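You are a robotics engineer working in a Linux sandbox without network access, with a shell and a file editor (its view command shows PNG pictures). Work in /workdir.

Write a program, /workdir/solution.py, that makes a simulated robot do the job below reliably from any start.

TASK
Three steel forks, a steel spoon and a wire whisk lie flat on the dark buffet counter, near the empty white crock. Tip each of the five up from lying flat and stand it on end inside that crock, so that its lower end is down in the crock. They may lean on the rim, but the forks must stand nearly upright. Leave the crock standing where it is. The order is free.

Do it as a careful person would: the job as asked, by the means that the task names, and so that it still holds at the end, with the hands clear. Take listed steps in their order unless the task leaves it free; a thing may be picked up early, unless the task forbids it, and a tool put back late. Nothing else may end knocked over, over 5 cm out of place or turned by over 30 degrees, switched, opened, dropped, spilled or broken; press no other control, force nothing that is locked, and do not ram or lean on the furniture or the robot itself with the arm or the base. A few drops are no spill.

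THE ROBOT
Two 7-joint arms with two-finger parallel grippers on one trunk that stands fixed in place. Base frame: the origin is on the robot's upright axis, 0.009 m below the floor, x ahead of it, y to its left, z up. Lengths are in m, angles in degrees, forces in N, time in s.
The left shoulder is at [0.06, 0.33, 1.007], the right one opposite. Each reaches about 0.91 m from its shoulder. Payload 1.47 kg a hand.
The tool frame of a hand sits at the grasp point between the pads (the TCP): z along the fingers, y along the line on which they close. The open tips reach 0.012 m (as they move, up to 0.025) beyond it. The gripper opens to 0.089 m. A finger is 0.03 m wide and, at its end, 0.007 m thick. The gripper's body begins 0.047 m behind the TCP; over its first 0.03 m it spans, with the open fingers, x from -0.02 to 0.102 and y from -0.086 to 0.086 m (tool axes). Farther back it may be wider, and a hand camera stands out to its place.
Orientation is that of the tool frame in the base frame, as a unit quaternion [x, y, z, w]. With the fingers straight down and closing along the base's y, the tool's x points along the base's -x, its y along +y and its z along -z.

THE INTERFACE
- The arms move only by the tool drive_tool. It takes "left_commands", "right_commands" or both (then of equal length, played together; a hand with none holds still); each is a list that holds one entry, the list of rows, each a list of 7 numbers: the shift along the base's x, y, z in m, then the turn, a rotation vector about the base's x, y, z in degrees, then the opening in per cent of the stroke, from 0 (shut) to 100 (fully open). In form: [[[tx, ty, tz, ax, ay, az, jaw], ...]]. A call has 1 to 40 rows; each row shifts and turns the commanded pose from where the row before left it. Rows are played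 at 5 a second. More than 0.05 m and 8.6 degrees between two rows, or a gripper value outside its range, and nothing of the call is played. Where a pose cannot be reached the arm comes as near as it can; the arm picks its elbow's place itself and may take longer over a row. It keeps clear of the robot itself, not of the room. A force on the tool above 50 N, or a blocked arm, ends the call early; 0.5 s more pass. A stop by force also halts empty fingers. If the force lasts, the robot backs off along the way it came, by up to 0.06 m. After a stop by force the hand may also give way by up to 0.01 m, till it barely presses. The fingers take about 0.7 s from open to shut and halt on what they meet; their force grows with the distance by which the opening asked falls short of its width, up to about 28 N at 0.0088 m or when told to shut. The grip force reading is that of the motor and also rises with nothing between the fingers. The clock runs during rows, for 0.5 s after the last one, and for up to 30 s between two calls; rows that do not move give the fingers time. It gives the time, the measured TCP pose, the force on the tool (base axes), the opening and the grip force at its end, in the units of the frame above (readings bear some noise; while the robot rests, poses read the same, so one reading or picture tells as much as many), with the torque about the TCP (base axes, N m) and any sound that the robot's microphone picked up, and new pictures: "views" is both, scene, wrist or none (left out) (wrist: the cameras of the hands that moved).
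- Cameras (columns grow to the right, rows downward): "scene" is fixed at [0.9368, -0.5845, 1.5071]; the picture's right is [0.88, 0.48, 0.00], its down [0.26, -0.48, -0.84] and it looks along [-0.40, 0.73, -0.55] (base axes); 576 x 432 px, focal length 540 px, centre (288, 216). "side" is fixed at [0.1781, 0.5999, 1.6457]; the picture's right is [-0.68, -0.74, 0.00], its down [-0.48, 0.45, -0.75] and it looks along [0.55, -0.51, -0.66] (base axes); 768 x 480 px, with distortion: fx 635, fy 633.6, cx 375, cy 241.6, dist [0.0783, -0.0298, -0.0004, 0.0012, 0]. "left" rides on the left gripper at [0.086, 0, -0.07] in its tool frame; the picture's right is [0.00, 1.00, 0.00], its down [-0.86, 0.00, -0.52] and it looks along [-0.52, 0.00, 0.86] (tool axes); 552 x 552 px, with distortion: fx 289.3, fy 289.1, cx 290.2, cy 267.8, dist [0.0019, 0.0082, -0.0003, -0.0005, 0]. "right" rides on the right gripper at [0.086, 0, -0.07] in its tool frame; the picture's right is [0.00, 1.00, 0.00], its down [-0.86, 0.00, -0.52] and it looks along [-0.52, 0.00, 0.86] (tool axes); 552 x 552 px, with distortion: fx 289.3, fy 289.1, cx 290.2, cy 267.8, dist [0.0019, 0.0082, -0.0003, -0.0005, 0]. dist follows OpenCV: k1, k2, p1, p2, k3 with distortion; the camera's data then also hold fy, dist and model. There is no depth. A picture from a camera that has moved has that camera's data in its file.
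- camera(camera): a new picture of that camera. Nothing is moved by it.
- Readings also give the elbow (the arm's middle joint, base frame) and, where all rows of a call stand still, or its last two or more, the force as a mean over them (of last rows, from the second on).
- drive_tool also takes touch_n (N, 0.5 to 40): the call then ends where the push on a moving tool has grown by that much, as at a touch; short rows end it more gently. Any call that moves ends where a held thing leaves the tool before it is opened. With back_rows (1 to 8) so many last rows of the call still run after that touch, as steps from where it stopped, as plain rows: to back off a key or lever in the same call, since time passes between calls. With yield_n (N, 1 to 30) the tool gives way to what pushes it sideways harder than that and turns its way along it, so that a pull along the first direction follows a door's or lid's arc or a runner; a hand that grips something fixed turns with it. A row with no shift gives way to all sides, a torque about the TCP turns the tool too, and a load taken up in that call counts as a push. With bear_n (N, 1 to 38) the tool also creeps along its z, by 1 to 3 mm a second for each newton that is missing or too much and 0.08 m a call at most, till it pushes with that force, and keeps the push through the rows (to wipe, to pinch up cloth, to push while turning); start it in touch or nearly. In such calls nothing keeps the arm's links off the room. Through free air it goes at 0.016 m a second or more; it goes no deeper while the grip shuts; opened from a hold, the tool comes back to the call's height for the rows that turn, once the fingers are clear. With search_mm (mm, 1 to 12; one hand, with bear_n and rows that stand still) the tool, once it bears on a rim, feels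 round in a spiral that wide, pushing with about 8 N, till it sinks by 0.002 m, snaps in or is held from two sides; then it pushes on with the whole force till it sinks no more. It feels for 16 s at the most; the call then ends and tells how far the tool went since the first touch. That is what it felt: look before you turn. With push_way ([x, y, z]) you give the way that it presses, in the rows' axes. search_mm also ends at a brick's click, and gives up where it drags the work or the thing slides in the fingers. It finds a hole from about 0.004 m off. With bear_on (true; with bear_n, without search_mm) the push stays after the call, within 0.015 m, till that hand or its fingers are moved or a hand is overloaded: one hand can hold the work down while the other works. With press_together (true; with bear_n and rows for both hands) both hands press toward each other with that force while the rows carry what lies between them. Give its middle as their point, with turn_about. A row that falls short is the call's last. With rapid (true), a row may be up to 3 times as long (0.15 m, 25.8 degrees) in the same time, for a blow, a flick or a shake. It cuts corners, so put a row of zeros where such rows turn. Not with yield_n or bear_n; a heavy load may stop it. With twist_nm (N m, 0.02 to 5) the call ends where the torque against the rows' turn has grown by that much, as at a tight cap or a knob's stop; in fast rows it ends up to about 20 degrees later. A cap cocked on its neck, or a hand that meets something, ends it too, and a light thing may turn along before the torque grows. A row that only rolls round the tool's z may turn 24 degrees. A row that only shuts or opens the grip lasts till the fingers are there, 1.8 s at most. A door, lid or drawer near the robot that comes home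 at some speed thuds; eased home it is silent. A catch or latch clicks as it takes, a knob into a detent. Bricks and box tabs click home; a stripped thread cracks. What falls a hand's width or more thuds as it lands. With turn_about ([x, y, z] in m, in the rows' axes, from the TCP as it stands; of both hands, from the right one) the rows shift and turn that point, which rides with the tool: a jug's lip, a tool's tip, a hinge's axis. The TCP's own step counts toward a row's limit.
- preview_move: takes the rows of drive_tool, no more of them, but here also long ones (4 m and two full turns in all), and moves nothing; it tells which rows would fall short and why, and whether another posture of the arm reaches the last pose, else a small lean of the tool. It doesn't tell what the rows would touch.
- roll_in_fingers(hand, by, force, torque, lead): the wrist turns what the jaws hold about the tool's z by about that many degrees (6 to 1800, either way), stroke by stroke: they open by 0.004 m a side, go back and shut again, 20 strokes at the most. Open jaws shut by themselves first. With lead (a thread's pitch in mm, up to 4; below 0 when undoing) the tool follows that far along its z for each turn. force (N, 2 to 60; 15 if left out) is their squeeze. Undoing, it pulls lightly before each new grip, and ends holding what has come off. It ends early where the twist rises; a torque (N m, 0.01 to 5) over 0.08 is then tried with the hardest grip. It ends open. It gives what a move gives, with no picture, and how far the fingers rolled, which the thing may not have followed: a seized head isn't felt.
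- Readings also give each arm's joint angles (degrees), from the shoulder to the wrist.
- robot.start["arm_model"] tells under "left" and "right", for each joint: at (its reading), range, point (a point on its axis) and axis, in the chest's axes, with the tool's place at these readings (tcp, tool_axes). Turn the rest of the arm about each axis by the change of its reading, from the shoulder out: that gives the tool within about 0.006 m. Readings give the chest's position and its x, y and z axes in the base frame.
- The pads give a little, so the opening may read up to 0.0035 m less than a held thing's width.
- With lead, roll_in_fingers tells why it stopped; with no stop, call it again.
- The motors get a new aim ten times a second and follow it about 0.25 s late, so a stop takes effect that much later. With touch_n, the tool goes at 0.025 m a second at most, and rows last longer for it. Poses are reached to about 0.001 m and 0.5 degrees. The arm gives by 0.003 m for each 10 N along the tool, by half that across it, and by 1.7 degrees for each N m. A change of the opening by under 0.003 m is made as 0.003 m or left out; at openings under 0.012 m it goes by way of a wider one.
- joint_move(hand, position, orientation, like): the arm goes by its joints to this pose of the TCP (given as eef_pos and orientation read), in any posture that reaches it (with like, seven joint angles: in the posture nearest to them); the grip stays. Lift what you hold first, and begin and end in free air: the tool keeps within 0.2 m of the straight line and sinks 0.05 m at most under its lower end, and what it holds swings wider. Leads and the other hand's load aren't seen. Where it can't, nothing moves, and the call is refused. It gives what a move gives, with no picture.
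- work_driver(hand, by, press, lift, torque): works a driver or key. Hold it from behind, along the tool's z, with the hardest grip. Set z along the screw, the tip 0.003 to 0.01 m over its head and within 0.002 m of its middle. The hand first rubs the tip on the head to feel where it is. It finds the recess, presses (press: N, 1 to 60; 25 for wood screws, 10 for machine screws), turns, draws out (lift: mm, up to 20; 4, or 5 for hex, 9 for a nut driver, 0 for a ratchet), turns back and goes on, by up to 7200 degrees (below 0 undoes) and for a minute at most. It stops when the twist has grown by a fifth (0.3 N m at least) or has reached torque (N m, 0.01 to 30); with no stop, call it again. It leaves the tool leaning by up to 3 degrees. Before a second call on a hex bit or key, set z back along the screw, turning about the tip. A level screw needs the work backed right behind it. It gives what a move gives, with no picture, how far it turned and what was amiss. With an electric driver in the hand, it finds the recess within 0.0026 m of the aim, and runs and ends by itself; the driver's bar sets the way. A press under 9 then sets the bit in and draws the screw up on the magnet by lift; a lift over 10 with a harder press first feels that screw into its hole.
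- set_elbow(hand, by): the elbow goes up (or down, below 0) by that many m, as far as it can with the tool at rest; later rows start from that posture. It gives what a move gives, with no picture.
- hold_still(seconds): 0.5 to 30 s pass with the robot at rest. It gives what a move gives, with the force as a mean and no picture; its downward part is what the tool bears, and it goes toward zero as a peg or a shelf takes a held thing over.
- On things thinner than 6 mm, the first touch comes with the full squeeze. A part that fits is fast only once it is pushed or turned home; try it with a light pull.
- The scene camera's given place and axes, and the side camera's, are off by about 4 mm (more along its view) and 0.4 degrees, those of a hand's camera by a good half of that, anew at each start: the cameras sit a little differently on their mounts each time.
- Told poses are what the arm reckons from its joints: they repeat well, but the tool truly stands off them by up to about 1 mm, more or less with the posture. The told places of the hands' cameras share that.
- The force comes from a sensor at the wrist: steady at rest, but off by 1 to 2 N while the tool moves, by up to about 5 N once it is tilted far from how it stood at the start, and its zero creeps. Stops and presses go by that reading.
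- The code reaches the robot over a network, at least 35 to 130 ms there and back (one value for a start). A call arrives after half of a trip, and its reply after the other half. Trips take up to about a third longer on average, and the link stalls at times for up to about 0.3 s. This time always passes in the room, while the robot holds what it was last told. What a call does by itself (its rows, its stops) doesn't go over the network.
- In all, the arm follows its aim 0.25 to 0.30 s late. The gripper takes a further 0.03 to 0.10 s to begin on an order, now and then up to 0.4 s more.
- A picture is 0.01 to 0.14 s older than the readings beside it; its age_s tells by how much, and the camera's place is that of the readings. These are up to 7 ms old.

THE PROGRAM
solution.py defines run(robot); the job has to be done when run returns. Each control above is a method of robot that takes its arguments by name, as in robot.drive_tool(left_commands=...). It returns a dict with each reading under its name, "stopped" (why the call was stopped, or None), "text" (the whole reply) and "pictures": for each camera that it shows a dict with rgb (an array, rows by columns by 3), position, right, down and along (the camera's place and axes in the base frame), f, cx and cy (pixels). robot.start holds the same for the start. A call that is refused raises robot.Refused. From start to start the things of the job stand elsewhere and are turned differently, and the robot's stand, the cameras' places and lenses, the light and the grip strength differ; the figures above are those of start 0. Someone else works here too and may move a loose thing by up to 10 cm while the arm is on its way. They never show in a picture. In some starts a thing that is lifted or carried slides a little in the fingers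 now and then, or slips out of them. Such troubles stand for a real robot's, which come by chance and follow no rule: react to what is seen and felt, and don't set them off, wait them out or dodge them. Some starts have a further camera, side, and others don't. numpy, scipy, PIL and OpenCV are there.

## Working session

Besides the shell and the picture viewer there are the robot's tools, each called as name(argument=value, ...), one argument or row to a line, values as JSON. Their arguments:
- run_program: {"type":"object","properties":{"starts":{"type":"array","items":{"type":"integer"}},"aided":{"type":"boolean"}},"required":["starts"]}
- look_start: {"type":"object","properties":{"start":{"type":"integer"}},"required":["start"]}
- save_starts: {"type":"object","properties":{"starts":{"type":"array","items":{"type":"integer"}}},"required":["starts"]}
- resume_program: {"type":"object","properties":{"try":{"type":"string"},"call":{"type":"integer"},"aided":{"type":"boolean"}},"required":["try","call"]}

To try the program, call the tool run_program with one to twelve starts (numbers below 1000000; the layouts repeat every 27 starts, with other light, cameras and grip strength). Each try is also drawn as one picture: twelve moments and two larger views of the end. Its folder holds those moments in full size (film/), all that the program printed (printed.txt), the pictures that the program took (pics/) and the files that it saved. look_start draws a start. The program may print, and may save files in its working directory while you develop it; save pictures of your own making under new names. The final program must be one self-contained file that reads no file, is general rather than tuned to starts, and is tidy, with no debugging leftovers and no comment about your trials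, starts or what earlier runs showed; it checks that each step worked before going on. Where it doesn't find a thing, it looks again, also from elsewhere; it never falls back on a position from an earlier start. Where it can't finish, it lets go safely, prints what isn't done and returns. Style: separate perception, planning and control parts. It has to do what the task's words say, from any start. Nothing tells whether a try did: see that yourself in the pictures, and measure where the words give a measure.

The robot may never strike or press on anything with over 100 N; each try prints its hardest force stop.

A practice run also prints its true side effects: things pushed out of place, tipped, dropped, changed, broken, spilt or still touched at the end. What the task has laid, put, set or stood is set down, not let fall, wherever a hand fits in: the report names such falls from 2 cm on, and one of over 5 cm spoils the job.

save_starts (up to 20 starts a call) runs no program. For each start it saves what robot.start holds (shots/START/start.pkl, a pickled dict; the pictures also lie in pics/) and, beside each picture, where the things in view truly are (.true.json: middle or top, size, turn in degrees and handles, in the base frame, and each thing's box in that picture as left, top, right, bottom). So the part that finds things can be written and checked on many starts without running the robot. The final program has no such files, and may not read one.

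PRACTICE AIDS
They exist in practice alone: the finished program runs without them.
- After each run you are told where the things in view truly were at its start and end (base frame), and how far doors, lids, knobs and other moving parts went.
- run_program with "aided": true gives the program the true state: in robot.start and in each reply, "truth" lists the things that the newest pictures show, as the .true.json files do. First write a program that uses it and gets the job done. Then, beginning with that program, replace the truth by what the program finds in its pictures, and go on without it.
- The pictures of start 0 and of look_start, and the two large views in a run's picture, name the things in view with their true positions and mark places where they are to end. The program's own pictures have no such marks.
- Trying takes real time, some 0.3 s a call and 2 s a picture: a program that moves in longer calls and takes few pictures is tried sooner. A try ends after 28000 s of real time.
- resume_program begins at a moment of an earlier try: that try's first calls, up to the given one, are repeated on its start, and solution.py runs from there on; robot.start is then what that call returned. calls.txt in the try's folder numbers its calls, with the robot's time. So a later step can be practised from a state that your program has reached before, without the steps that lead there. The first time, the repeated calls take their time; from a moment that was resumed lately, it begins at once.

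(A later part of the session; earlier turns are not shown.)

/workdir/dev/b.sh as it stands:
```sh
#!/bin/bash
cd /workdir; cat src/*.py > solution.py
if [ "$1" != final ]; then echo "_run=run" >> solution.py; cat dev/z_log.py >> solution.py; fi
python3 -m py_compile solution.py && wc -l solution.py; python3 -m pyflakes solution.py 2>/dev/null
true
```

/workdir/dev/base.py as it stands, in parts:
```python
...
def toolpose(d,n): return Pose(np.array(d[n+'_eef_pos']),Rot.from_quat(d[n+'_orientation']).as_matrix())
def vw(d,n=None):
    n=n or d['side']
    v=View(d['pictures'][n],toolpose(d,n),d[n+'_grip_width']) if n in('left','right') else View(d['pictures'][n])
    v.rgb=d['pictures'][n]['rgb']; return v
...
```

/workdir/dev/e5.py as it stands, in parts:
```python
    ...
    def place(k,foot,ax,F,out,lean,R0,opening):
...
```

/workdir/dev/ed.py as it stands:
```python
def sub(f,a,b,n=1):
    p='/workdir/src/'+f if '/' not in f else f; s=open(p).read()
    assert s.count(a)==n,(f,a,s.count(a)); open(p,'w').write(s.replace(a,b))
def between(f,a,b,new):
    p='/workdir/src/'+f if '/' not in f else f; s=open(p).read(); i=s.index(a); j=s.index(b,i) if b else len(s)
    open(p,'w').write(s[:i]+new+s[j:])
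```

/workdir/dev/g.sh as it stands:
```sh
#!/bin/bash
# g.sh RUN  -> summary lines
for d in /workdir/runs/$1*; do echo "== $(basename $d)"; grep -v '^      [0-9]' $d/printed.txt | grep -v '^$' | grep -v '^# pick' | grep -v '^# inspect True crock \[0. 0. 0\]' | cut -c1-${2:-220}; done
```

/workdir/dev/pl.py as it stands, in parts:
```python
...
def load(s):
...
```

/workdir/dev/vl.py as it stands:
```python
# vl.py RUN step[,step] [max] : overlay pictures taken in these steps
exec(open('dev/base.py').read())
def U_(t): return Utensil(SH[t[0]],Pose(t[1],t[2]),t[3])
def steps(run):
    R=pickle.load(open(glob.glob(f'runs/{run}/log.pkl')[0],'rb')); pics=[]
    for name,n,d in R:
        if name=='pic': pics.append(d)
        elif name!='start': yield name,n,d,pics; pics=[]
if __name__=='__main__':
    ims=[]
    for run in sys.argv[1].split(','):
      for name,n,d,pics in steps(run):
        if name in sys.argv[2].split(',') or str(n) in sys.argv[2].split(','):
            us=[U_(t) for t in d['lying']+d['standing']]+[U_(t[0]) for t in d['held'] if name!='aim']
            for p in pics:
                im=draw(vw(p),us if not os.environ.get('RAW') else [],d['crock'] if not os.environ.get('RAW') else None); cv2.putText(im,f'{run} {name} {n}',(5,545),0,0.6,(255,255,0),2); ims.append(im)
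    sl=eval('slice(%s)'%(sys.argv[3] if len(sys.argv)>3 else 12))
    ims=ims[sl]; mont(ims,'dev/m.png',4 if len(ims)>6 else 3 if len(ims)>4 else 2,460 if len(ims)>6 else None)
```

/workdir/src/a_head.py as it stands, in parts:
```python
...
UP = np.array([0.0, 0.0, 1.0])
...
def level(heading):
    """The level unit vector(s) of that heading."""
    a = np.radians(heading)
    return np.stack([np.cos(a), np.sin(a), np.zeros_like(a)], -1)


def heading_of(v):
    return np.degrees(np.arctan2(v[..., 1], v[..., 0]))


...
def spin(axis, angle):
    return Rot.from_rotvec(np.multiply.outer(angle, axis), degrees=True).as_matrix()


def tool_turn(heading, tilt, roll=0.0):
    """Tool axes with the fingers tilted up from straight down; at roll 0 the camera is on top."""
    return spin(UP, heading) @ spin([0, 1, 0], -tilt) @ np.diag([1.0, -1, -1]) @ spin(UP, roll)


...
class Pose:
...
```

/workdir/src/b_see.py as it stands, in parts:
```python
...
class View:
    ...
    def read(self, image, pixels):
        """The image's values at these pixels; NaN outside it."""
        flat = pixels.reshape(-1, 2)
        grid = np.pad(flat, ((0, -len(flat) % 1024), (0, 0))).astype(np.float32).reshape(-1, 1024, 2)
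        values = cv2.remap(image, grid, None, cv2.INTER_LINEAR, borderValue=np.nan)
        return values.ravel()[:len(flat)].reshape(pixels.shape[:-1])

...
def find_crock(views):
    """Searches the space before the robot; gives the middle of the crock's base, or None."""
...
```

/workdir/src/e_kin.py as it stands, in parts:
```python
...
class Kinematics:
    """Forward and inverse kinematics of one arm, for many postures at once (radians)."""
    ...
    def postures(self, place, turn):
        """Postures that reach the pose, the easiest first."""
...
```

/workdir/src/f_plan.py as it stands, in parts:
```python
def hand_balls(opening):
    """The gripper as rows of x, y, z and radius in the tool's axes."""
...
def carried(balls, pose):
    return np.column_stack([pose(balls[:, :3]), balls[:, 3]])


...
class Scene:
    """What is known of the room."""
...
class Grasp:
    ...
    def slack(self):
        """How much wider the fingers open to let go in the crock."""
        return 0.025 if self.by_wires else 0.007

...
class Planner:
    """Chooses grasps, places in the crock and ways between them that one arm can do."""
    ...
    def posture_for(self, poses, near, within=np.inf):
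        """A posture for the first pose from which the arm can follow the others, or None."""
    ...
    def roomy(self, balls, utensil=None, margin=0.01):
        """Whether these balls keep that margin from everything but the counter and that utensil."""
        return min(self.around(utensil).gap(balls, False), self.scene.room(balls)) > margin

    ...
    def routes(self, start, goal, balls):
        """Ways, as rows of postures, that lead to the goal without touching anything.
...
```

View /workdir/dev/m.png

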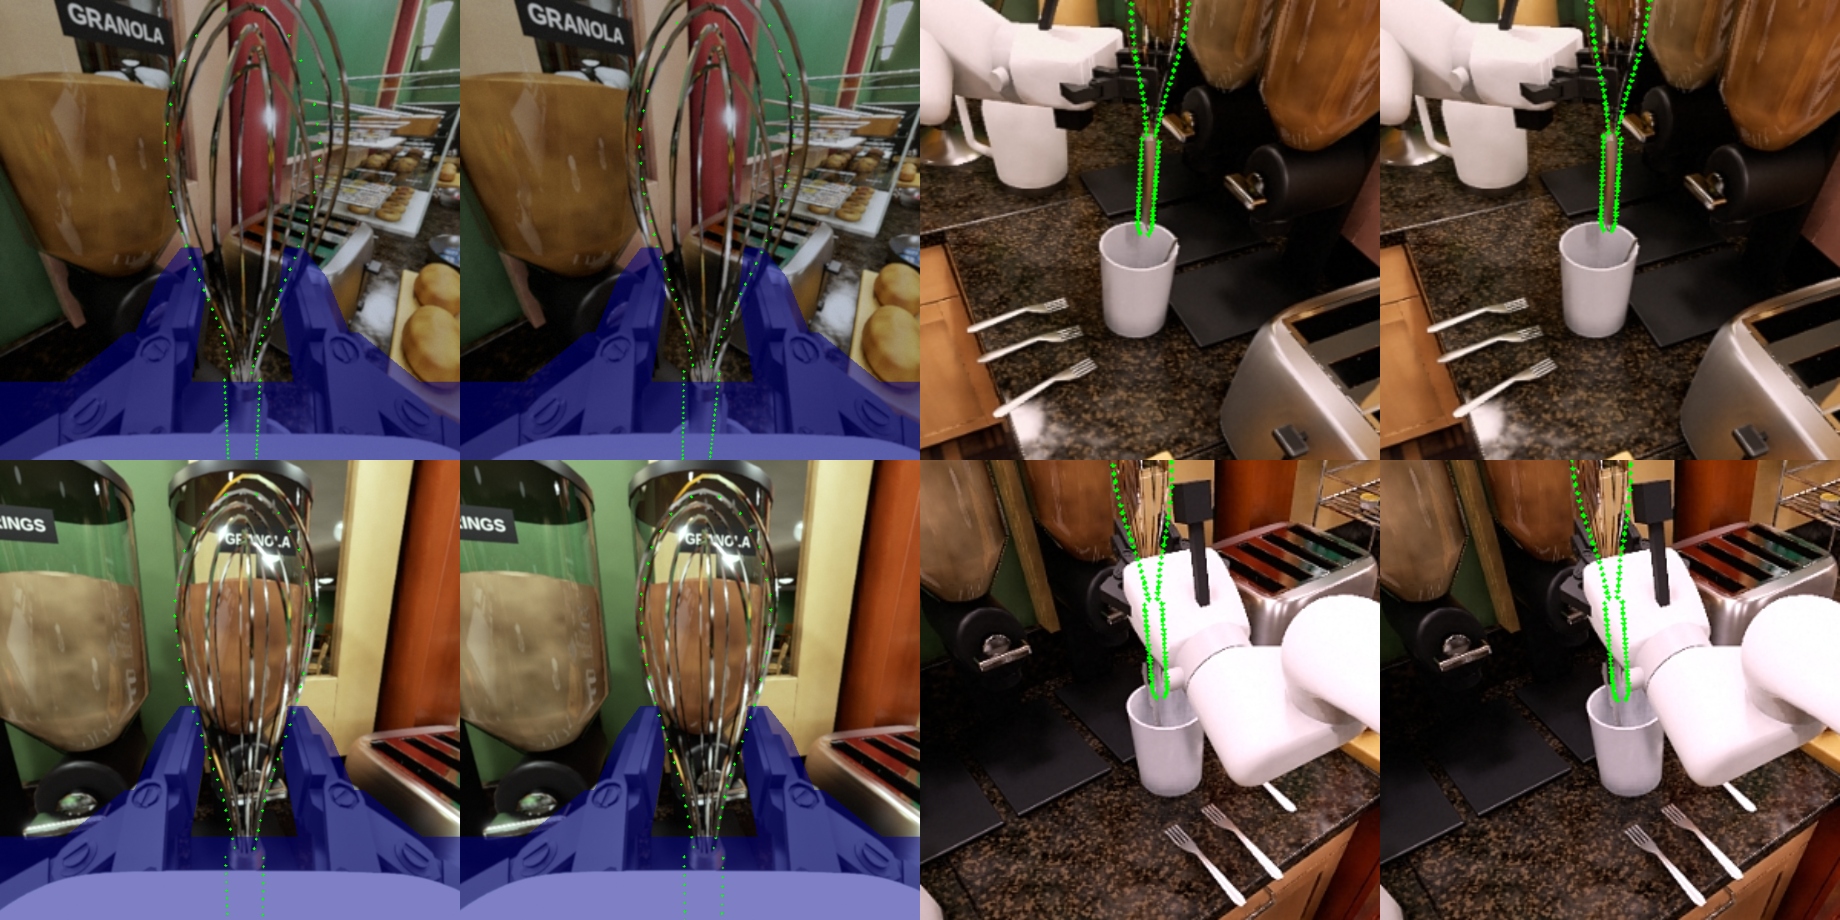

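```bash
cd /workdir && export OMP_NUM_THREADS=1 OPENBLAS_NUM_THREADS=1 && python3 - <<'EOF'
exec(open('/workdir/dev/ed.py').read())
sub('f_plan.py','return 0.025 if self.by_wires else 0.007','return 0.048 if self.by_wires else 0.007')
EOF
cat dev/st.py | head -50; (timeout 550 python3 dev/st.py 9 14 4 16 > /tmp/a.txt 2>&1 & timeout 550 python3 dev/st.py 2 7 8 10 > /tmp/b.txt 2>&1; wait); cat /tmp/a.txt /tmp/b.txt | cut -c1-300
```

```text
# stress test of the planner with disturbed layouts, routes included
exec(open('dev/pl.py').read().split("if __name__")[0])
def way(P,q,poses,balls,like=None):
    poses=[p for p in poses if P.roomy(carried(balls,p))] or poses[:1]
    for p in poses:
        g=P.posture_for([p],*((q,) if like is None else (like,SAME_POSTURE)))
        w=None if g is None else next(P.routes(q,g,balls),None)
        if w is not None: P.q3=max(P.q3,np.abs(w[:,2]).max()); return g
    raise KeyError
def at(P,q,p): return P.arm.descend(q[None],p.place,p.turn,20)[0][0]
def sim2(P):
    sc=P.scene; q=P.arm.postures(sc.counter.place+0.22*UP,tool_turn(P.outward,45))[0]; out=[]; fails=0
    for step in range(20):
        if not sc.lying or fails>2: break
        t=time.time(); P.variety=2*fails; s=P.next_step(q); P.q3=0
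        if not s: out.append('NONE:'+''.join(u.shape.name[0] for u in sc.lying)); fails+=1; continue
        u,g,laid=s; what='aim'
        try:
            q=way(P,q,[g.tool.moved(HOVER*UP)],hand_balls(0.088),g.posture); sc.lying.remove(u)
            q1=at(P,q,g.tool.moved((0.004 if g.by_wires else 0.03)*UP))
            if laid:
                what='lay'; q=way(P,q1,[laid.tool.moved(0.03*UP)],laid.balls(),laid.posture); q=at(P,q,laid.tool.moved(HOVER*UP))
                u.pose=laid.tool@laid.held.pose; sc.lying.append(u); out.append(u.shape.name[0])
            else:
                I=P.insertion(g,q1); what='tip'
                q1=way(P,q1,P.tipping_poses(g,heading_of(I.way_in[0].turn[:,2])),g.balls(),I.posture); what='over'
                q1=way(P,q1,I.way_in[:1],g.balls(),I.posture); sc.standing.append(I.standing); q=at(P,q1,I.way_out[-1]); what='peer'
                for l in(0.07,-0.07): q=way(P,q,P.peering_poses(l),hand_balls(0.088))
                out.append(f'C{np.degrees(np.arcsin(g.tool.turn[2,1])):.0f}' if g.by_wires else u.shape.name[0].upper())
                if P.dbg[-1] or (u.shape is WHISK and not 40<P.dbg[0]<50): out[-1]+=str(P.dbg)
            fails=0
        except KeyError:
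            out.append('NOWAY:'+u.shape.name[0]+what); fails+=1
            if u not in sc.lying and what!='peer': sc.lying.append(u)
        if P.q3>0.8: out[-1]+=f'<q3 {np.degrees(P.q3):.0f}>'
        if time.time()-t>12: out[-1]+=f'({time.time()-t:.0f}s)'
    return out
def disturbed(s):
    P=load(s%27); R=np.random.default_rng(s); sc=P.scene; txt=''
    if s>=27:
      for u in [sc.lying[1],sc.lying[R.choice([0,2,3,4])]]:
        old=u.pose
        for _ in range(100):
            u.pose=Pose(old.place+R.uniform(0.04,0.1)*level(R.uniform(0,360)),spin(UP,R.uniform(-180,180) if s%2 else R.uniform(-15,15))@old.turn)
            b=utensil_balls(u)
            if sc.counter.inverse()(u.pose.place)[0]>0.035 and P.around(u).gap(b,False)>0.012 and sc.room(b)>0 and ((b[:,:3]-sc.crock)@sc.counter.turn)[:,0].max()<0.07: break
        else: u.pose=old
        txt+=f"{u.shape.name[0]}{np.round(100*sc.counter.inverse()(u.pose.place)[:2]).astype(int)}{wrap(heading_of(u.pose.turn[:,0])-P.outward):.0f} "
    return P,txt
if __name__=='__main__':
9  s S C0 f F f F f F
14  s S C0 f F f F f F
4  f s S C-16 F f F f F
16  s S C0 f F f F f F
2  s S C0 f F f F f F
7  s S C0 f F f F f F
8  s S C-8 f F f F f F
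10  s S W f F f F f F
```

```bash
cd /workdir && dev/b.sh && wc -l solution.py
```

```text
1419 solution.py
1419 solution.py
```

run_program(
  starts=[111,120,119,121,123,125,126,127],
  aided=true,
)

```text
start 111: the program ran to its end; ended at 419 s after 220 calls; force stops 0; side effects: none; picture: runs/025_start111/film.png
truly, at the start (base frame, m): fork middle [0.606, 0.072, 0.854], turned -1.0 degrees; fork middle [0.619, 0.174, 0.854], turned -2.0 degrees; fork middle [0.669, 0.272, 0.854], turned 11.0 degrees; spoon middle [0.672, -0.001, 0.855], turned 4.0 degrees; cutlery crock middle [0.78, 0.127, 0.915], turned 7.0 degrees; whisk middle [0.674, 0.343, 0.874], turned -2.0 degrees
truly, at the end (base frame, m): fork middle [0.74, 0.141, 0.937], turned -15.0 degrees; fork middle [0.771, 0.168, 0.938], turned -66.0 degrees; fork middle [0.747, 0.101, 0.937], turned 32.0 degrees; spoon middle [0.801, 0.095, 0.935], turned 108.0 degrees; cutlery crock middle [0.78, 0.127, 0.915], turned 7.0 degrees; whisk middle [0.812, 0.15, 0.998], turned 13.0 degrees; serving tongs middle [0.567, -0.269, 0.891], turned -88.0 degrees; bread loaf middle [0.664, -0.365, 0.912], turned -89.0 degrees; butter portion middle [0.89, -0.483, 1.195], turned -92.0 degrees; bread loaf middle [0.669, -0.189, 0.912], turned -89.0 degrees; bread board middle [0.617, -0.276, 0.862], turned -88.0 degrees; peanut butter portion middle [0.891, -0.544, 1.196], turned -90.0 degrees
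truly, parts that move: cereal-side toaster cancel button slides from 0 (shut) to 2 (open) mm: -0 at the start, -0 to -0 on the way, -0 at the end; granola dispenser knob turns from 0 (shut) to 360 (open) degrees: -0 at the start, -0 to -0 on the way, -0 at the end; cereal-side toaster browning dial turns from 0 (shut) to 250 (open) degrees: 100 at the start, 100 to 100 on the way, 100 at the end; cereal-side toaster lever slides from 0 (shut) to 76 (open) mm: -0 at the start, -0 to -0 on the way, -0 at the end; oat rings dispenser knob turns from 0 (shut) to 360 (open) degrees: -0 at the start, -0 to -0 on the way, -0 at the end; cereal cabinet drawer slides from 0 (shut) to 400 (open) mm: 0 at the start, 0 to 0 on the way, 0 at the end; corn flakes dispenser knob turns from 0 (shut) to 360 (open) degrees: -0 at the start, -0 to -0 on the way, -0 at the end; milk jug lid turns from 0 (shut) to 85 (open) degrees: -0 at the start, -0 to -0 on the way, -0 at the end

start 120: the program ran to its end; ended at 431 s after 220 calls; force stops 0; side effects: none; picture: runs/025_start120/film.png
truly, at the start (base frame, m): fork middle [0.639, 0.063, 0.859], turned 175.0 degrees; fork middle [0.649, 0.137, 0.859], turned -3.0 degrees; fork middle [0.652, 0.207, 0.859], turned -3.0 degrees; spoon middle [0.732, 0.007, 0.859], turned -5.0 degrees; cutlery crock middle [0.828, 0.129, 0.92], turned -3.0 degrees; whisk middle [0.715, 0.343, 0.879], turned 37.0 degrees
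truly, at the end (base frame, m): fork middle [0.79, 0.139, 0.941], turned -21.0 degrees; fork middle [0.8, 0.099, 0.942], turned 33.0 degrees; fork middle [0.817, 0.17, 0.941], turned -76.0 degrees; spoon middle [0.85, 0.095, 0.94], turned 124.0 degrees; cutlery crock middle [0.829, 0.129, 0.92], turned -3.0 degrees; whisk middle [0.859, 0.158, 1.001], turned 32.0 degrees; serving tongs middle [0.589, -0.305, 0.895], turned -89.0 degrees; bread loaf middle [0.684, -0.403, 0.916], turned -90.0 degrees; bread loaf middle [0.692, -0.227, 0.916], turned -90.0 degrees; butter portion middle [0.907, -0.525, 1.199], turned -93.0 degrees; bread board middle [0.638, -0.313, 0.866], turned -89.0 degrees; peanut butter portion middle [0.907, -0.585, 1.2], turned -91.0 degrees
truly, parts that move: milk jug lid turns from 0 (shut) to 85 (open) degrees: -0 at the start, -0 to -0 on the way, -0 at the end; cereal cabinet drawer slides from 0 (shut) to 400 (open) mm: 75.9 at the start, 75.9 to 75.9 on the way, 75.9 at the end; granola dispenser knob turns from 0 (shut) to 360 (open) degrees: -0 at the start, -0 to -0 on the way, -0 at the end; cereal-side toaster cancel button slides from 0 (shut) to 2 (open) mm: -0 at the start, -0 to -0 on the way, -0 at the end; cereal-side toaster browning dial turns from 0 (shut) to 250 (open) degrees: 100 at the start, 100 to 100 on the way, 100 at the end; cereal-side toaster lever slides from 0 (shut) to 76 (open) mm: -0 at the start, -0 to -0 on the way, -0 at the end; oat rings dispenser knob turns from 0 (shut) to 360 (open) degrees: -0 at the start, -0 to -0 on the way, -0 at the end; corn flakes dispenser knob turns from 0 (shut) to 360 (open) degrees: -0 at the start, -0 to -0 on the way, -0 at the end

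start 119: the program ran to its end; ended at 432 s after 234 calls; force stops 0; side effects: none; picture: runs/025_start119/film.png
truly, at the start (base frame, m): fork middle [0.673, 0.209, 0.859], turned -175.0 degrees; fork middle [0.603, 0.283, 0.859], turned 5.0 degrees; fork middle [0.597, 0.352, 0.859], turned 5.0 degrees; spoon middle [0.706, 0.103, 0.859], turned -6.0 degrees; cutlery crock middle [0.782, 0.297, 0.92], turned 5.0 degrees; whisk middle [0.632, 0.487, 0.879], turned -25.0 degrees; serving tongs middle [0.599, -0.163, 0.896], turned -81.0 degrees; bread loaf middle [0.692, -0.073, 0.917], turned -82.0 degrees; bread board middle [0.649, -0.165, 0.867], turned -81.0 degrees
truly, at the end (base frame, m): fork middle [0.74, 0.299, 0.942], turned -13.0 degrees; fork middle [0.758, 0.263, 0.942], turned 47.0 degrees; fork middle [0.762, 0.335, 0.942], turned -51.0 degrees; spoon middle [0.809, 0.272, 0.94], turned 137.0 degrees; cutlery crock middle [0.782, 0.297, 0.92], turned 5.0 degrees; whisk middle [0.806, 0.33, 1.003], turned 43.0 degrees; bread loaf middle [0.706, -0.249, 0.917], turned -82.0 degrees; serving tongs middle [0.599, -0.163, 0.896], turned -81.0 degrees; bread loaf middle [0.692, -0.073, 0.917], turned -82.0 degrees; bread board middle [0.649, -0.165, 0.867], turned -81.0 degrees; cereal-side toaster browning dial middle [0.815, -0.092, 0.891], turned to 100.0 degrees (shut 0.0, open 250.0)
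truly, parts that move: cereal-side toaster browning dial turns from 0 (shut) to 250 (open) degrees: 100 at the start, 100 to 100 on the way, 100 at the end; granola dispenser knob turns from 0 (shut) to 360 (open) degrees: -0 at the start, -0 to -0 on the way, -0 at the end; cereal-side toaster cancel button slides from 0 (shut) to 2 (open) mm: -0 at the start, -0 to -0 on the way, -0 at the end; cereal cabinet drawer slides from 0 (shut) to 400 (open) mm: 0 at the start, 0 to 0 on the way, 0 at the end; cereal-side toaster lever slides from 0 (shut) to 76 (open) mm: -0 at the start, -0 to -0 on the way, -0 at the end; oat rings dispenser knob turns from 0 (shut) to 360 (open) degrees: -0 at the start, -0 to -0 on the way, -0 at the end; corn flakes dispenser knob turns from 0 (shut) to 360 (open) degrees: -0 at the start, -0 to -0 on the way, -0 at the end; milk jug lid turns from 0 (shut) to 85 (open) degrees: -0 at the start, -0 to -0 on the way, -0 at the end

start 121: the program ran to its end; ended at 414 s after 207 calls; force stops 0; side effects: none; picture: runs/025_start121/film.png
truly, at the start (base frame, m): fork middle [0.657, 0.102, 0.847], turned -3.0 degrees; fork middle [0.661, 0.172, 0.847], turned -3.0 degrees; fork middle [0.688, 0.244, 0.847], turned -177.0 degrees; spoon middle [0.712, 0.001, 0.847], turned 127.0 degrees; cutlery crock middle [0.841, 0.161, 0.908], turned -3.0 degrees; whisk middle [0.71, 0.368, 0.866], turned -28.0 degrees; serving tongs middle [0.595, -0.269, 0.883], turned -89.0 degrees
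truly, at the end (base frame, m): fork middle [0.809, 0.133, 0.93], turned 40.0 degrees; fork middle [0.799, 0.171, 0.93], turned -13.0 degrees; fork middle [0.825, 0.202, 0.93], turned -60.0 degrees; spoon middle [0.861, 0.131, 0.927], turned 121.0 degrees; cutlery crock middle [0.841, 0.161, 0.908], turned -3.0 degrees; whisk middle [0.87, 0.189, 0.99], turned 30.0 degrees; butter portion middle [0.911, -0.493, 1.187], turned -94.0 degrees; serving tongs middle [0.595, -0.269, 0.883], turned -89.0 degrees; bread loaf middle [0.689, -0.369, 0.904], turned -90.0 degrees; bread loaf middle [0.699, -0.193, 0.904], turned -90.0 degrees; bread board middle [0.644, -0.278, 0.854], turned -89.0 degrees; peanut butter portion middle [0.909, -0.554, 1.188], turned -92.0 degrees; butter portion middle [0.972, -0.499, 1.187], turned -96.0 degrees
truly, parts that move: milk jug lid turns from 0 (shut) to 85 (open) degrees: -0 at the start, -0 to -0 on the way, -0 at the end; granola dispenser knob turns from 0 (shut) to 360 (open) degrees: -0 at the start, -0 to -0 on the way, -0 at the end; cereal-side toaster cancel button slides from 0 (shut) to 2 (open) mm: -0 at the start, -0 to -0 on the way, -0 at the end; cereal cabinet drawer slides from 0 (shut) to 400 (open) mm: 0 at the start, 0 to 0 on the way, 0 at the end; cereal-side toaster browning dial turns from 0 (shut) to 250 (open) degrees: 100 at the start, 100 to 100 on the way, 100 at the end; cereal-side toaster lever slides from 0 (shut) to 76 (open) mm: -0 at the start, -0 to -0 on the way, -0 at the end; oat rings dispenser knob turns from 0 (shut) to 360 (open) degrees: -0 at the start, -0 to -0 on the way, -0 at the end; corn flakes dispenser knob turns from 0 (shut) to 360 (open) degrees: -0 at the start, -0 to -0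 on the way, -0 at the end

start 123: the program ran to its end; ended at 399 s after 208 calls; force stops 0; side effects: none; picture: runs/025_start123/film.png
truly, at the start (base frame, m): fork middle [0.649, 0.203, 0.863], turned 12.0 degrees; fork middle [0.576, 0.29, 0.863], turned 6.0 degrees; fork middle [0.569, 0.36, 0.863], turned 6.0 degrees; spoon middle [0.59, 0.131, 0.863], turned 6.0 degrees; cutlery crock middle [0.755, 0.309, 0.924], turned 6.0 degrees; whisk middle [0.623, 0.518, 0.883], turned 32.0 degrees; cream cheese portion middle [0.599, -0.491, 0.891], turned -175.0 degrees; cream cheese portion middle [0.587, -0.452, 0.871], turned -129.0 degrees; cream cheese portion middle [0.58, -0.512, 0.871], turned -108.0 degrees; cream cheese portion middle [0.651, -0.455, 0.891], turned 85.0 degrees; cream cheese portion middle [0.642, -0.428, 0.871], turned 149.0 degrees; steel buffet bowl middle [0.635, -0.488, 0.884], turned -105.0 degrees; cream cheese portion middle [0.635, -0.488, 0.871], turned -78.0 degrees; cream cheese portion middle [0.656, -0.517, 0.891], turned 58.0 degrees; cream cheese portion middle [0.629, -0.547, 0.871], turned 114.0 degrees
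truly, at the end (base frame, m): fork middle [0.734, 0.345, 0.946], turned -49.0 degrees; fork middle [0.713, 0.31, 0.946], turned -13.0 degrees; fork middle [0.732, 0.274, 0.946], turned 48.0 degrees; spoon middle [0.785, 0.283, 0.944], turned 131.0 degrees; cutlery crock middle [0.755, 0.309, 0.924], turned 6.0 degrees; whisk middle [0.78, 0.341, 1.006], turned 43.0 degrees; bread loaf middle [0.69, -0.239, 0.921], turned -81.0 degrees; serving tongs middle [0.582, -0.156, 0.9], turned -80.0 degrees; bread loaf middle [0.672, -0.064, 0.921], turned -81.0 degrees; bread board middle [0.632, -0.156, 0.871], turned -80.0 degrees; butter portion middle [0.954, -0.323, 1.053], turned -87.0 degrees
truly, parts that move: granola dispenser knob turns from 0 (shut) to 360 (open) degrees: -0 at the start, -0 to -0 on the way, -0 at the end; cereal-side toaster cancel button slides from 0 (shut) to 2 (open) mm: -0 at the start, -0 to -0 on the way, -0 at the end; cereal-side toaster browning dial turns from 0 (shut) to 250 (open) degrees: 100 at the start, 100 to 100 on the way, 100 at the end; cereal-side toaster lever slides from 0 (shut) to 76 (open) mm: -0 at the start, -0 to -0 on the way, -0 at the end; oat rings dispenser knob turns from 0 (shut) to 360 (open) degrees: -0 at the start, -0 to -0 on the way, -0 at the end; corn flakes dispenser knob turns from 0 (shut) to 360 (open) degrees: -0 at the start, -0 to -0 on the way, -0 at the end; cereal cabinet drawer slides from 0 (shut) to 400 (open) mm: 0 at the start, 0 to 0 on the way, 0 at the end; milk jug lid turns from 0 (shut) to 85 (open) degrees: -0 at the start, -0 to -0 on the way, -0 at the end

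start 125: the program ran to its end; ended at 444 s after 233 calls; force stops 0; side effects: none; picture: runs/025_start125/film.png
truly, at the start (base frame, m): fork middle [0.638, 0.213, 0.859], turned 8.0 degrees; fork middle [0.579, 0.292, 0.859], turned 6.0 degrees; fork middle [0.572, 0.361, 0.859], turned 6.0 degrees; spoon middle [0.653, 0.092, 0.859], turned -178.0 degrees; cutlery crock middle [0.758, 0.31, 0.92], turned 6.0 degrees; whisk middle [0.641, 0.481, 0.879], turned 162.0 degrees; serving tongs middle [0.584, -0.154, 0.895], turned -80.0 degrees
truly, at the end (base frame, m): fork middle [0.715, 0.308, 0.941], turned -12.0 degrees; fork middle [0.738, 0.272, 0.942], turned 51.0 degrees; fork middle [0.735, 0.346, 0.942], turned -52.0 degrees; spoon middle [0.785, 0.282, 0.94], turned 135.0 degrees; cutlery crock middle [0.758, 0.31, 0.92], turned 6.0 degrees; whisk middle [0.786, 0.337, 1.002], turned 35.0 degrees; butter portion middle [0.931, -0.325, 1.199], turned -85.0 degrees; bread loaf middle [0.692, -0.237, 0.916], turned -81.0 degrees; serving tongs middle [0.584, -0.154, 0.895], turned -80.0 degrees; bread loaf middle [0.675, -0.062, 0.916], turned -81.0 degrees; peanut butter portion middle [0.94, -0.385, 1.2], turned -83.0 degrees; bread board middle [0.634, -0.155, 0.866], turned -80.0 degrees; butter portion middle [0.993, -0.321, 1.199], turned -87.0 degrees; cream cheese portion middle [0.943, -0.445, 1.202], turned -85.0 degrees; butter portion middle [0.956, -0.322, 1.049], turned -87.0 degrees
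truly, parts that move: granola dispenser knob turns from 0 (shut) to 360 (open) degrees: -0 at the start, -0 to -0 on the way, -0 at the end; cereal-side toaster cancel button slides from 0 (shut) to 2 (open) mm: -0 at the start, -0 to -0 on the way, -0 at the end; cereal-side toaster browning dial turns from 0 (shut) to 250 (open) degrees: 100 at the start, 100 to 100 on the way, 100 at the end; cereal-side toaster lever slides from 0 (shut) to 76 (open) mm: -0 at the start, -0 to -0 on the way, -0 at the end; oat rings dispenser knob turns from 0 (shut) to 360 (open) degrees: -0 at the start, -0 to -0 on the way, -0 at the end; corn flakes dispenser knob turns from 0 (shut) to 360 (open) degrees: -0 at the start, -0 to -0 on the way, -0 at the end; milk jug lid turns from 0 (shut) to 85 (open) degrees: -0 at the start, -0 to -0 on the way, -0 at the end; cereal cabinet drawer slides from 0 (shut) to 400 (open) mm: 0 at the start, 0 to 0 on the way, 0 at the end

start 126: the program ran to its end; ended at 460 s after 238 calls; force stops 0; side effects: none; picture: runs/025_start126/film.png
truly, at the start (base frame, m): fork middle [0.6, 0.21, 0.853], turned 4.0 degrees; fork middle [0.605, 0.27, 0.854], turned 174.0 degrees; fork middle [0.618, 0.33, 0.854], turned -1.0 degrees; spoon middle [0.64, 0.086, 0.854], turned 6.0 degrees; cutlery crock middle [0.775, 0.293, 0.914], turned 4.0 degrees; whisk middle [0.648, 0.498, 0.873], turned 9.0 degrees; serving tongs middle [0.586, -0.166, 0.89], turned -82.0 degrees
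truly, at the end (base frame, m): fork middle [0.749, 0.261, 0.936], turned 37.0 degrees; fork middle [0.731, 0.291, 0.937], turned -11.0 degrees; fork middle [0.75, 0.324, 0.936], turned -52.0 degrees; spoon middle [0.801, 0.264, 0.935], turned 138.0 degrees; cutlery crock middle [0.775, 0.293, 0.914], turned 4.0 degrees; whisk middle [0.801, 0.324, 0.997], turned 22.0 degrees; bread loaf middle [0.692, -0.252, 0.911], turned -83.0 degrees; serving tongs middle [0.586, -0.166, 0.89], turned -82.0 degrees; bread loaf middle [0.68, -0.077, 0.911], turned -83.0 degrees; bread board middle [0.636, -0.168, 0.861], turned -82.0 degrees; butter portion middle [0.953, -0.345, 1.044], turned -89.0 degrees; cereal-side toaster browning dial middle [0.803, -0.096, 0.885], turned to 100.0 degrees (shut 0.0, open 250.0)
truly, parts that move: cereal-side toaster browning dial turns from 0 (shut) to 250 (open) degrees: 100 at the start, 100 to 100 on the way, 100 at the end; cereal-side toaster cancel button slides from 0 (shut) to 2 (open) mm: -0 at the start, -0 to -0 on the way, -0 at the end; granola dispenser knob turns from 0 (shut) to 360 (open) degrees: -0 at the start, -0 to -0 on the way, -0 at the end; cereal cabinet drawer slides from 0 (shut) to 400 (open) mm: 0 at the start, 0 to 0 on the way, 0 at the end; cereal-side toaster lever slides from 0 (shut) to 76 (open) mm: -0 at the start, -0 to -0 on the way, -0 at the end; oat rings dispenser knob turns from 0 (shut) to 360 (open) degrees: -0 at the start, -0 to -0 on the way, -0 at the end; corn flakes dispenser knob turns from 0 (shut) to 360 (open) degrees: -0 at the start, -0 to -0 on the way, -0 at the end; milk jug lid turns from 0 (shut) to 85 (open) degrees: -0 at the start, -0 to -0 on the way, -0 at the end

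start 127: the program ran to its end; ended at 12 s after 7 calls; force stops 0; side effects: none; picture: runs/025_start127/film.png
truly, at the start (base frame, m): fork middle [0.585, 0.119, 0.857], turned 6.0 degrees; fork middle [0.578, 0.188, 0.857], turned 6.0 degrees; fork middle [0.566, 0.297, 0.857], turned 2.0 degrees; spoon middle [0.682, -0.001, 0.857], turned -16.0 degrees; cutlery crock middle [0.757, 0.206, 0.918], turned 6.0 degrees; whisk middle [0.611, 0.362, 0.876], turned 6.0 degrees
truly, at the end (base frame, m): fork middle [0.585, 0.119, 0.857], turned 6.0 degrees; fork middle [0.578, 0.188, 0.857], turned 6.0 degrees; fork middle [0.566, 0.297, 0.857], turned 2.0 degrees; spoon middle [0.682, -0.001, 0.857], turned -16.0 degrees; cutlery crock middle [0.757, 0.206, 0.918], turned 6.0 degrees; whisk middle [0.611, 0.362, 0.876], turned 6.0 degrees; serving tongs middle [0.584, -0.258, 0.893], turned -80.0 degrees; bread loaf middle [0.675, -0.166, 0.914], turned -81.0 degrees; bread loaf middle [0.692, -0.341, 0.914], turned -81.0 degrees; bread board middle [0.634, -0.258, 0.864], turned -80.0 degrees
```

```bash
cd /workdir; dev/g.sh 025 170; cat runs/025_start127/printed.txt | grep -v '^$' | cut -c1-250
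```

```text
== 025_start111
# map_scene crock [0.7818 0.1299 0.8481] edge 0.23 -2 w [0.674, 0.342, 0.848] -1 s0.81 | f [0.621, 0.177, 0.848] -1 s0.88 | f [0.608, 0.076, 0.848] -1 s0.84 | f [0.671, 0
# confirm [-45, -40, 12, 75, 0, 0] dz 1 0.91, [0 0 0] s[-1  2 -2] t81
# inspect False crock [0. 0. 0] score 0.71 shift [-3.  1.  1] turn [-0. -3.  2] err [-3  1 -7] t88
# confirm [45, 0, 13, 75, 0, 0] dz -3 0.67, [-1 -3 -2] s[-1  2 -2] t81 | w[ 0 -4 -6] t79
# confirm [125, -50, 8, 75, 0, 0] dz 2 0.82, [0 0 0] s[-1  2 -2] t81 | w[ 0 -4 -6] t79 | f[-3  1 -3] t97
# confirm [180, 0, 8, 75, 16, 0] dz 1 0.87, [0 0 0] s[-1  2 -2] t81 | w[ 0 -4 -6] t79 | f[-3  1 -3] t97 | f[ 1  0 -2] t98
# confirm [-125, 50, 8, 75, 0, 0] dz 2 0.65, [0 0 0] s[-1  2 -2] t80 | w[ 0 -4 -6] t79 | f[-3  1 -3] t97 | f[ 1  0 -2] t98 | f[ 3  2 -2] t99
All five stand in the crock
== 025_start119
# map_scene crock [0.7838 0.2985 0.854 ] edge 0.248 4 w [0.626, 0.485, 0.854] -23 s0.83 | f [0.603, 0.284, 0.854] 5 s0.86 | f [0.675, 0.211, 0.854] -175 s0.83 | f [0.598,
Looking again: the spoon is no longer where it was
# survey crock [0.7838 0.2985 0.854 ] edge 0.248 4 w [0.631, 0.487, 0.854] -24 s0.77 | s [0.757, 0.153, 0.854] 3 s0.87 | f [0.598, 0.354, 0.854] 5 s0.87 | f [0.675, 0.211
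# confirm [-45, -40, 12, 75, 0, 0] dz 0 0.83, [0 0 0] s[ 0 -1 -2] t82
# inspect False crock [0. 0. 0] score 0.73 shift [-4. -0.  0] turn [-0.  3.  2] err [-3 -2 -3] t86
# confirm [45, 0, 13, 75, 0, 0] dz 1 0.58, [-8 -1  4] s[ 0 -2 -2] t82 | w[-3 -8  0] t84
# confirm [125, -50, 8, 75, 0, 0] dz 1 0.57, [0 0 0] s[ 0 -2 -2] t82 | w[-3 -8  0] t84 | f[ 0 -1 -2] t98
# confirm [181, -10, 8, 75, 0, 0] dz 1 0.72, [0 0 0] s[ 0 -1 -2] t82 | w[-3 -8  0] t84 | f[ 0 -1 -2] t98 | f[ 3  0 -2] t99
# confirm [-125, 50, 8, 75, 0, 0] dz 1 0.78, [0 0 0] s[ 0 -1 -2] t82 | w[-3 -8  0] t84 | f[ 0 -1 -2] t98 | f[ 3  0 -2] t99 | f[ 1  2 -2] t99
All five stand in the crock
== 025_start120
# map_scene crock [0.8318 0.1258 0.8515] edge 0.25 -3 w [0.72, 0.341, 0.851] 37 s0.82 | s [0.735, 0.004, 0.851] -5 s0.85 | f [0.655, 0.204, 0.851] -3 s0.82 | f [0.644, 0.
# confirm [-45, -40, 12, 75, 8, 0] dz -1 0.92, [0 0 0] s[ 0 -1 -1] t84
Looking again: the whisk is no longer where it was
# survey crock [0.8318 0.1258 0.853 ] edge 0.25 -3 w [0.762, 0.402, 0.853] 38 s0.86 | f [0.655, 0.204, 0.853] -3 s0.85 | f [0.644, 0.059, 0.853] 174 s0.80 | f [0.651, 0.1
# confirm [45, 0, 13, 75, 0, 0] dz 4 0.61, [-5  3 -1] s[ 0 -1 -1] t84 | w[ -1 -12  -2] t83
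# confirm [125, -50, 8, 75, 8, 0] dz -3 0.76, [0 0 0] s[ 0 -1 -1] t84 | w[ -1 -12  -2] t83 | f[ 1 -5  0] t100
# confirm [180, 0, 8, 75, 8, 0] dz -2 0.85, [0 0 0] s[ 0 -1 -1] t84 | w[ -1 -12  -2] t83 | f[ 1 -5  0] t100 | f[ 1 -1  0] t102
# confirm [-125, 50, 8, 75, 8, 0] dz -4 0.82, [0 0 0] s[ 0 -1 -1] t84 | w[ -1 -12  -2] t83 | f[ 1 -5  0] t100 | f[ 1 -2  0] t102 | f[ 0 -1 -1] t99
All five stand in the crock
== 025_start121
# map_scene crock [0.8406 0.1626 0.8426] edge 0.25 -3 w [0.706, 0.368, 0.843] -26 s0.84 | f [0.687, 0.244, 0.843] -177 s0.83 | f [0.659, 0.173, 0.843] -3 s0.79 | f [0.656
# confirm [-45, -40, 12, 75, 0, 0] dz 2 0.91, [0 0 0] s[0 0 0] t80
# confirm [45, 0, 13, 75, 0, 0] dz 2 0.63, [-3  1 -2] s[0 0 0] t80 | w[-2 -6 -4] t80
# confirm [125, -50, 8, 75, 8, 0] dz 4 0.77, [0 0 0] s[0 0 0] t80 | w[-2 -6 -4] t80 | f[ 0 -1 -1] t98
# confirm [180, 0, 8, 75, 8, 0] dz 3 0.89, [0 0 0] s[0 0 0] t80 | w[-2 -6 -4] t80 | f[ 0 -1 -1] t98 | f[ 0  0 -1] t98
# confirm [-125, 50, 8, 75, 8, 0] dz 3 0.81, [0 0 0] s[0 0 0] t80 | w[-2 -6 -4] t80 | f[ 0 -1 -1] t98 | f[ 0  0 -1] t98 | f[ 1  1 -1] t99
All five stand in the crock
== 025_start123
# map_scene crock [0.7587 0.3066 0.8587] edge 0.25 6 w [0.627, 0.517, 0.859] 34 s0.70 | f [0.652, 0.201, 0.859] 12 s0.86 | f [0.579, 0.288, 0.859] 6 s0.83 | f [0.572, 0.3
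# confirm [-45, -40, 12, 75, 0, 0] dz 0 0.91, [0 0 0] s[-1 -4  0] t82
# confirm [45, 0, 13, 75, 0, 0] dz 1 0.6, [-4 -2 -4] s[-1 -4  0] t82 | w[  1 -11  -5] t82
# confirm [125, -50, 8, 75, 0, 0] dz 1 0.78, [0 0 0] s[-1 -4  0] t82 | w[  1 -11  -5] t82 | f[ 1 -3  0] t100
# confirm [181, -10, 8, 75, 0, 0] dz 1 0.82, [0 0 0] s[-1 -4  0] t82 | w[  1 -11  -5] t82 | f[ 2 -3  0] t100 | f[ 5 -3  0] t100
# confirm [-125, 50, 8, 75, 0, 0] dz -0 0.82, [0 0 0] s[-1 -4  0] t82 | w[  1 -11  -5] t82 | f[ 2 -3  0] t100 | f[ 5 -3  0] t100 | f[ 2 -1  0] t99
All five stand in the crock
== 025_start125
# map_scene crock [0.76   0.3099 0.8545] edge 0.248 6 w [0.644, 0.479, 0.855] 161 s0.80 | f [0.639, 0.213, 0.855] 8 s0.85 | f [0.58, 0.292, 0.855] 6 s0.83 | f [0.573, 0.3
Looking again: the spoon is no longer where it was
# survey crock [0.76   0.3099 0.8545] edge 0.248 6 w [0.642, 0.479, 0.855] 161 s0.78 | f [0.573, 0.361, 0.855] 6 s0.89 | s [0.713, 0.137, 0.855] -180 s0.84 | f [0.639, 0.
# confirm [-45, -40, 12, 75, 0, 0] dz 0 0.9, [0 0 0] s[ 0  1 -2] t82
# confirm [48, 40, 13, 75, 0, 0] dz 1 0.67, [-1 -4  1] s[ 0  1 -2] t82 | w[ 0 -5 -2] t73
# confirm [125, -50, 8, 75, 0, 0] dz 1 0.81, [0 0 0] s[ 0  1 -2] t82 | w[-1 -5 -2] t73 | f[ 3 -1 -3] t99
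# PREVIEW left hand would fall short: row 14 (row 14: the arm is stretched; short by 0.003 m and 2.0 degrees; another posture of the arm reaches the last pose)
# confirm [181, -10, 8, 75, 0, 0] dz 1 0.75, [0 0 0] s[ 0  1 -2] t82 | w[-1 -5 -2] t73 | f[ 3 -1 -3] t99 | f[ 4  2 -2] t99
# confirm [-125, 50, 8, 75, 0, 0] dz 1 0.75, [0 0 0] s[ 0  1 -2] t82 | w[-1 -5 -2] t73 | f[ 3 -1 -3] t99 | f[ 4  2 -2] t99 | f[-2  4 -3] t98
All five stand in the crock
== 025_start126
# map_scene crock [0.7752 0.2952 0.8486] edge 0.248 4 w [0.646, 0.498, 0.849] 10 s0.80 | f [0.618, 0.33, 0.849] -1 s0.86 | f [0.606, 0.27, 0.849] 174 s0.83 | s [0.641, 0.
# confirm [-45, -40, 12, 75, 0, 0] dz 3 0.91, [0 0 0] s[-1  3  1] t82
# inspect False crock [0. 0. 0] score 0.62 shift [ 1.  0. -0] turn [ 0. -2.  2] err [-3 -1 -6] t89
# confirm [45, 0, 13, 75, 0, 0] dz -6 0.66, [-0  1 -4] s[-1  3  1] t82 | w[ 1 -4 -4] t80
# confirm [125, -50, 8, 75, 0, 0] dz 0 0.69, [0 0 0] s[-1  3  1] t82 | w[ 1 -4 -4] t80 | f[4 7 2] t101
Looking again: the fork did not come up with the fingers
# survey crock [0.7752 0.2952 0.8501] edge 0.248 4 f [0.601, 0.21, 0.85] 4 s0.86 | f [0.57, 0.275, 0.85] 3 s0.70
# confirm [181, -10, 8, 75, 0, 0] dz 3 0.9, [0 0 0] s[-1  3  1] t82 | w[ 1 -4 -4] t80 | f[4 7 2] t101 | f[3 5 1] t98
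# confirm [-125, 50, 8, 75, 0, 0] dz 2 0.7, [0 0 0] s[-1  3  1] t82 | w[ 1 -4 -4] t80 | f[4 7 2] t101 | f[3 5 1] t98 | f[1 1 2] t99
All five stand in the crock
== 025_start127
Stopped: no free way was found for the arm
Not done: a spoon is not known to stand in the crock
Not done: a whisk is not known to stand in the crock
Not done: a fork is not known to stand in the crock
Not done: a fork is not known to stand in the crock
Not done: a fork is not known to stand in the crock
      1 joint l {} t 3.0 [0.4499, 0.33, 1.2767] F [-0.1, -0.2, 0.1] w 0.0889 q [3, -41, -8, 120, 14, 60, -27]  
      0      > fo [0.566, 0.297, 0.857] y2 t0; sp [0.682, -0.001, 0.857] y-16 t0; cu [0.757, 0.206, 0.918] y6 t0; wh [0.611, 0.362, 0.876] y6 t0; fo [0.578, 0.188, 0.857] y6 t0; fo [0.585, 0.119, 0.857] y6 t0
      2 drive l {'views': 'wrist'} t 3.9 [0.4499, 0.3299, 1.2769] F [-0.1, -0.1, 0.1] w 0.0889 q [3, -41, -8, 120, 14, 60, -27]  
      3 joint r {} t 6.8 [0.4499, -0.3307, 1.2768] F [0.2, -0.1, -0.1] w 0.0889 q [3, -41, -8, 120, 14, 60, -27]  
      4 drive r {'views': 'wrist'} t 7.7 [0.45, -0.3302, 1.277] F [0.4, -0.1, -0.3] w 0.0889 q [3, -41, -8, 120, 14, 60, -27]  
      5 joint r {} t 10.2 [0.5417, -0.2652, 1.2797] F [0.2, -0.1, -0.3] w 0.0889 q [-14, -8, -6, 97, 64, 90, -90]  
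      6 drive r {'views': 'wrist'} t 11.1 [0.5415, -0.2653, 1.2792] F [0.4, -0.1, -0.3] w 0.0889 q [-14, -8, -6, 98, 64, 89, -90]  
      7 drive l {} t 12.4 [0.4499, 0.3299, 1.2769] F [0.0, -0.2, 0.1] w 0.0889 q [3, -41, -8, 120, 14, 60, -27]  
Stopped: no free way was found for the arm
Not done: a spoon is not known to stand in the crock
Not done: a whisk is not known to stand in the crock
Not done: a fork is not known to stand in the crock
Not done: a fork is not known to stand in the crock
Not done: a fork is not known to stand in the crock
```

```bash
cd /workdir && export OMP_NUM_THREADS=1 OPENBLAS_NUM_THREADS=1 && cat > dev/d1.py <<'EOF'
exec(open('dev/vl.py').read().split("if __name__")[0])
R=pickle.load(open('runs/025_start127/log.pkl','rb')); st=R[0][2]; P=[d for n,_,d in R if n=='pic']
C=find_crock([vw(st,'scene'),vw(P[0]),vw(P[1])]); print(C)
k=Kinematics(st,'left'); a=heading_of(C)
sc=Scene(Pose(C-0.25*level(a),spin(UP,a)),C,[],[],carried(hand_balls(0.0887)+[0,0,0,0.04],toolpose(P[2],'right')))
pl=Planner(k,sc); q=np.radians(P[2]['left_joint angles']); balls=hand_balls(0.0887)
print(np.degrees(k.low),np.degrees(k.high),pl.outward)
for left,tilt in((0.2,38),(0,48),(-0.16,38)):
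  for back in(-0.03,0.02,0.07,0.12):
    p=Pose(sc.counter([-back,left,0.22]),tool_turn(pl.outward,tilt)); g=pl.posture_for([p],q)
    print(left,back,p.place.round(3),pl.roomy(carried(balls,p)),g if g is None else np.degrees(g).round(),np.degrees(k.postures(p.place,p.turn)[:2]).round().tolist(), g is not None and next(pl.routes(q,g,balls),None) is not None)
EOF
python3 dev/d1.py
```

```text
[0.75319519 0.20768852 0.85957539]
[-165. -106. -165.    7. -115.  -52. -165.] [165. 108. 165. 171. 115. 168. 165.] -10.013239002301772
0.2 -0.03 [0.488 0.342 1.08 ] True [  1. -36.  -4. 146.  11.  33. -21.] [[1.0, -36.0, -5.0, 146.0, 10.0, 33.0, -20.0], [1.0, -36.0, -4.0, 146.0, 11.0, 33.0, -21.0]] True
0.2 0.02 [0.44  0.329 1.08 ] True None [[2.0, -48.0, -4.0, 153.0, 6.0, 38.0, -16.0], [1.0, -48.0, -4.0, 153.0, 7.0, 38.0, -16.0]] False
0.2 0.07 [0.392 0.315 1.08 ] True None [[2.0, -60.0, -2.0, 158.0, 5.0, 45.0, -12.0], [4.0, -60.0, -3.0, 158.0, 4.0, 45.0, -11.0]] False
0.2 0.12 [0.343 0.302 1.08 ] True None [[5.0, -74.0, -1.0, 162.0, 3.0, 54.0, -7.0], [3.0, -74.0, -0.0, 162.0, 5.0, 54.0, -9.0]] False
0 -0.03 [0.541 0.149 1.08 ] True [  4. -21.  16. 141. -13.  13.  24.] [[11.0, -20.0, 9.0, 140.0, -21.0, 14.0, 29.0], [12.0, -20.0, 8.0, 140.0, -22.0, 14.0, 30.0]] True
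0 0.02 [0.493 0.136 1.08 ] True [  5. -30.  20. 147.  -9.  16.  24.] [[13.0, -29.0, 12.0, 146.0, -21.0, 17.0, 33.0], [14.0, -29.0, 10.0, 146.0, -23.0, 17.0, 35.0]] True
0 0.07 [0.445 0.123 1.08 ] True [ 14. -38.  17. 152. -15.  21.  34.] [[17.0, -38.0, 14.0, 151.0, -21.0, 21.0, 37.0], [19.0, -37.0, 12.0, 151.0, -23.0, 22.0, 40.0]] True
0 0.12 [0.397 0.109 1.08 ] True None [[23.0, -46.0, 15.0, 155.0, -22.0, 28.0, 44.0], [26.0, -45.0, 13.0, 154.0, -25.0, 29.0, 46.0]] False
-0.16 -0.03 [ 0.584 -0.005  1.08 ] True [ 37.   5.  -1. 107. -27.  36.  44.] [[38.0, 5.0, -1.0, 107.0, -27.0, 36.0, 44.0], [37.0, 5.0, -1.0, 107.0, -27.0, 36.0, 44.0]] True
-0.16 0.02 [ 0.535 -0.018  1.08 ] True [ 40.  -1.   1. 113. -31.  38.  50.] [[41.0, -1.0, 0.0, 113.0, -31.0, 38.0, 50.0], [41.0, -1.0, 0.0, 113.0, -31.0, 38.0, 50.0]] True
-0.16 0.07 [ 0.487 -0.032  1.08 ] True [ 44.  -6.   3. 117. -33.  41.  56.] [[44.0, -6.0, 2.0, 117.0, -33.0, 41.0, 56.0], [44.0, -6.0, 2.0, 117.0, -33.0, 41.0, 56.0]] True
-0.16 0.12 [ 0.439 -0.045  1.08 ] True [ 48. -10.   4. 121. -35.  44.  62.] [[49.0, -10.0, 3.0, 121.0, -35.0, 44.0, 62.0], [49.0, -10.0, 3.0, 121.0, -35.0, 44.0, 62.0]] True
```

```bash
cd /workdir && export OMP_NUM_THREADS=1 OPENBLAS_NUM_THREADS=1 && cat > dev/d2.py <<'EOF'
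exec(open('dev/pl.py').read().split("if __name__")[0])
from collections import defaultdict
D=defaultdict(list)
for s in range(27):
    P=load(s); C=P.scene.crock; R=P.scene.counter.turn; seen=set()
    for f in glob.glob(f'shots/{s}/pics/*.true.json'):
        for t in json.load(open(f))['things']:
            if 'centre' in t and 'size' in t and (t['name'],tuple(t['centre'])) not in seen:
                seen.add((t['name'],tuple(t['centre']))); p=(np.array(t['centre'])-C)@R
                if p[1]>0.33: D[t['name']].append([*p,*t['size']])
    D['shoulder'].append([*((P.arm.shoulder-C)@R),0,0,0]); D['heads'].append([heading_of(C)-heading_of(R[:,0]),P.outward-heading_of(R[:,0]),0,0,0,0])
for k,v in D.items(): v=np.array(v); print(k,len(v),v[:,:3].min(0).round(2),v[:,:3].max(0).round(2),v[0,3:])
EOF
python3 dev/d2.py
```

```text
shoulder 27 [-0.83 -0.46  0.15] [-0.51  0.23  0.17] [0. 0. 0.]
heads 27 [  7.34 -17.41   0.  ] [17.92 39.15  0.  ] [0. 0. 0.]
```

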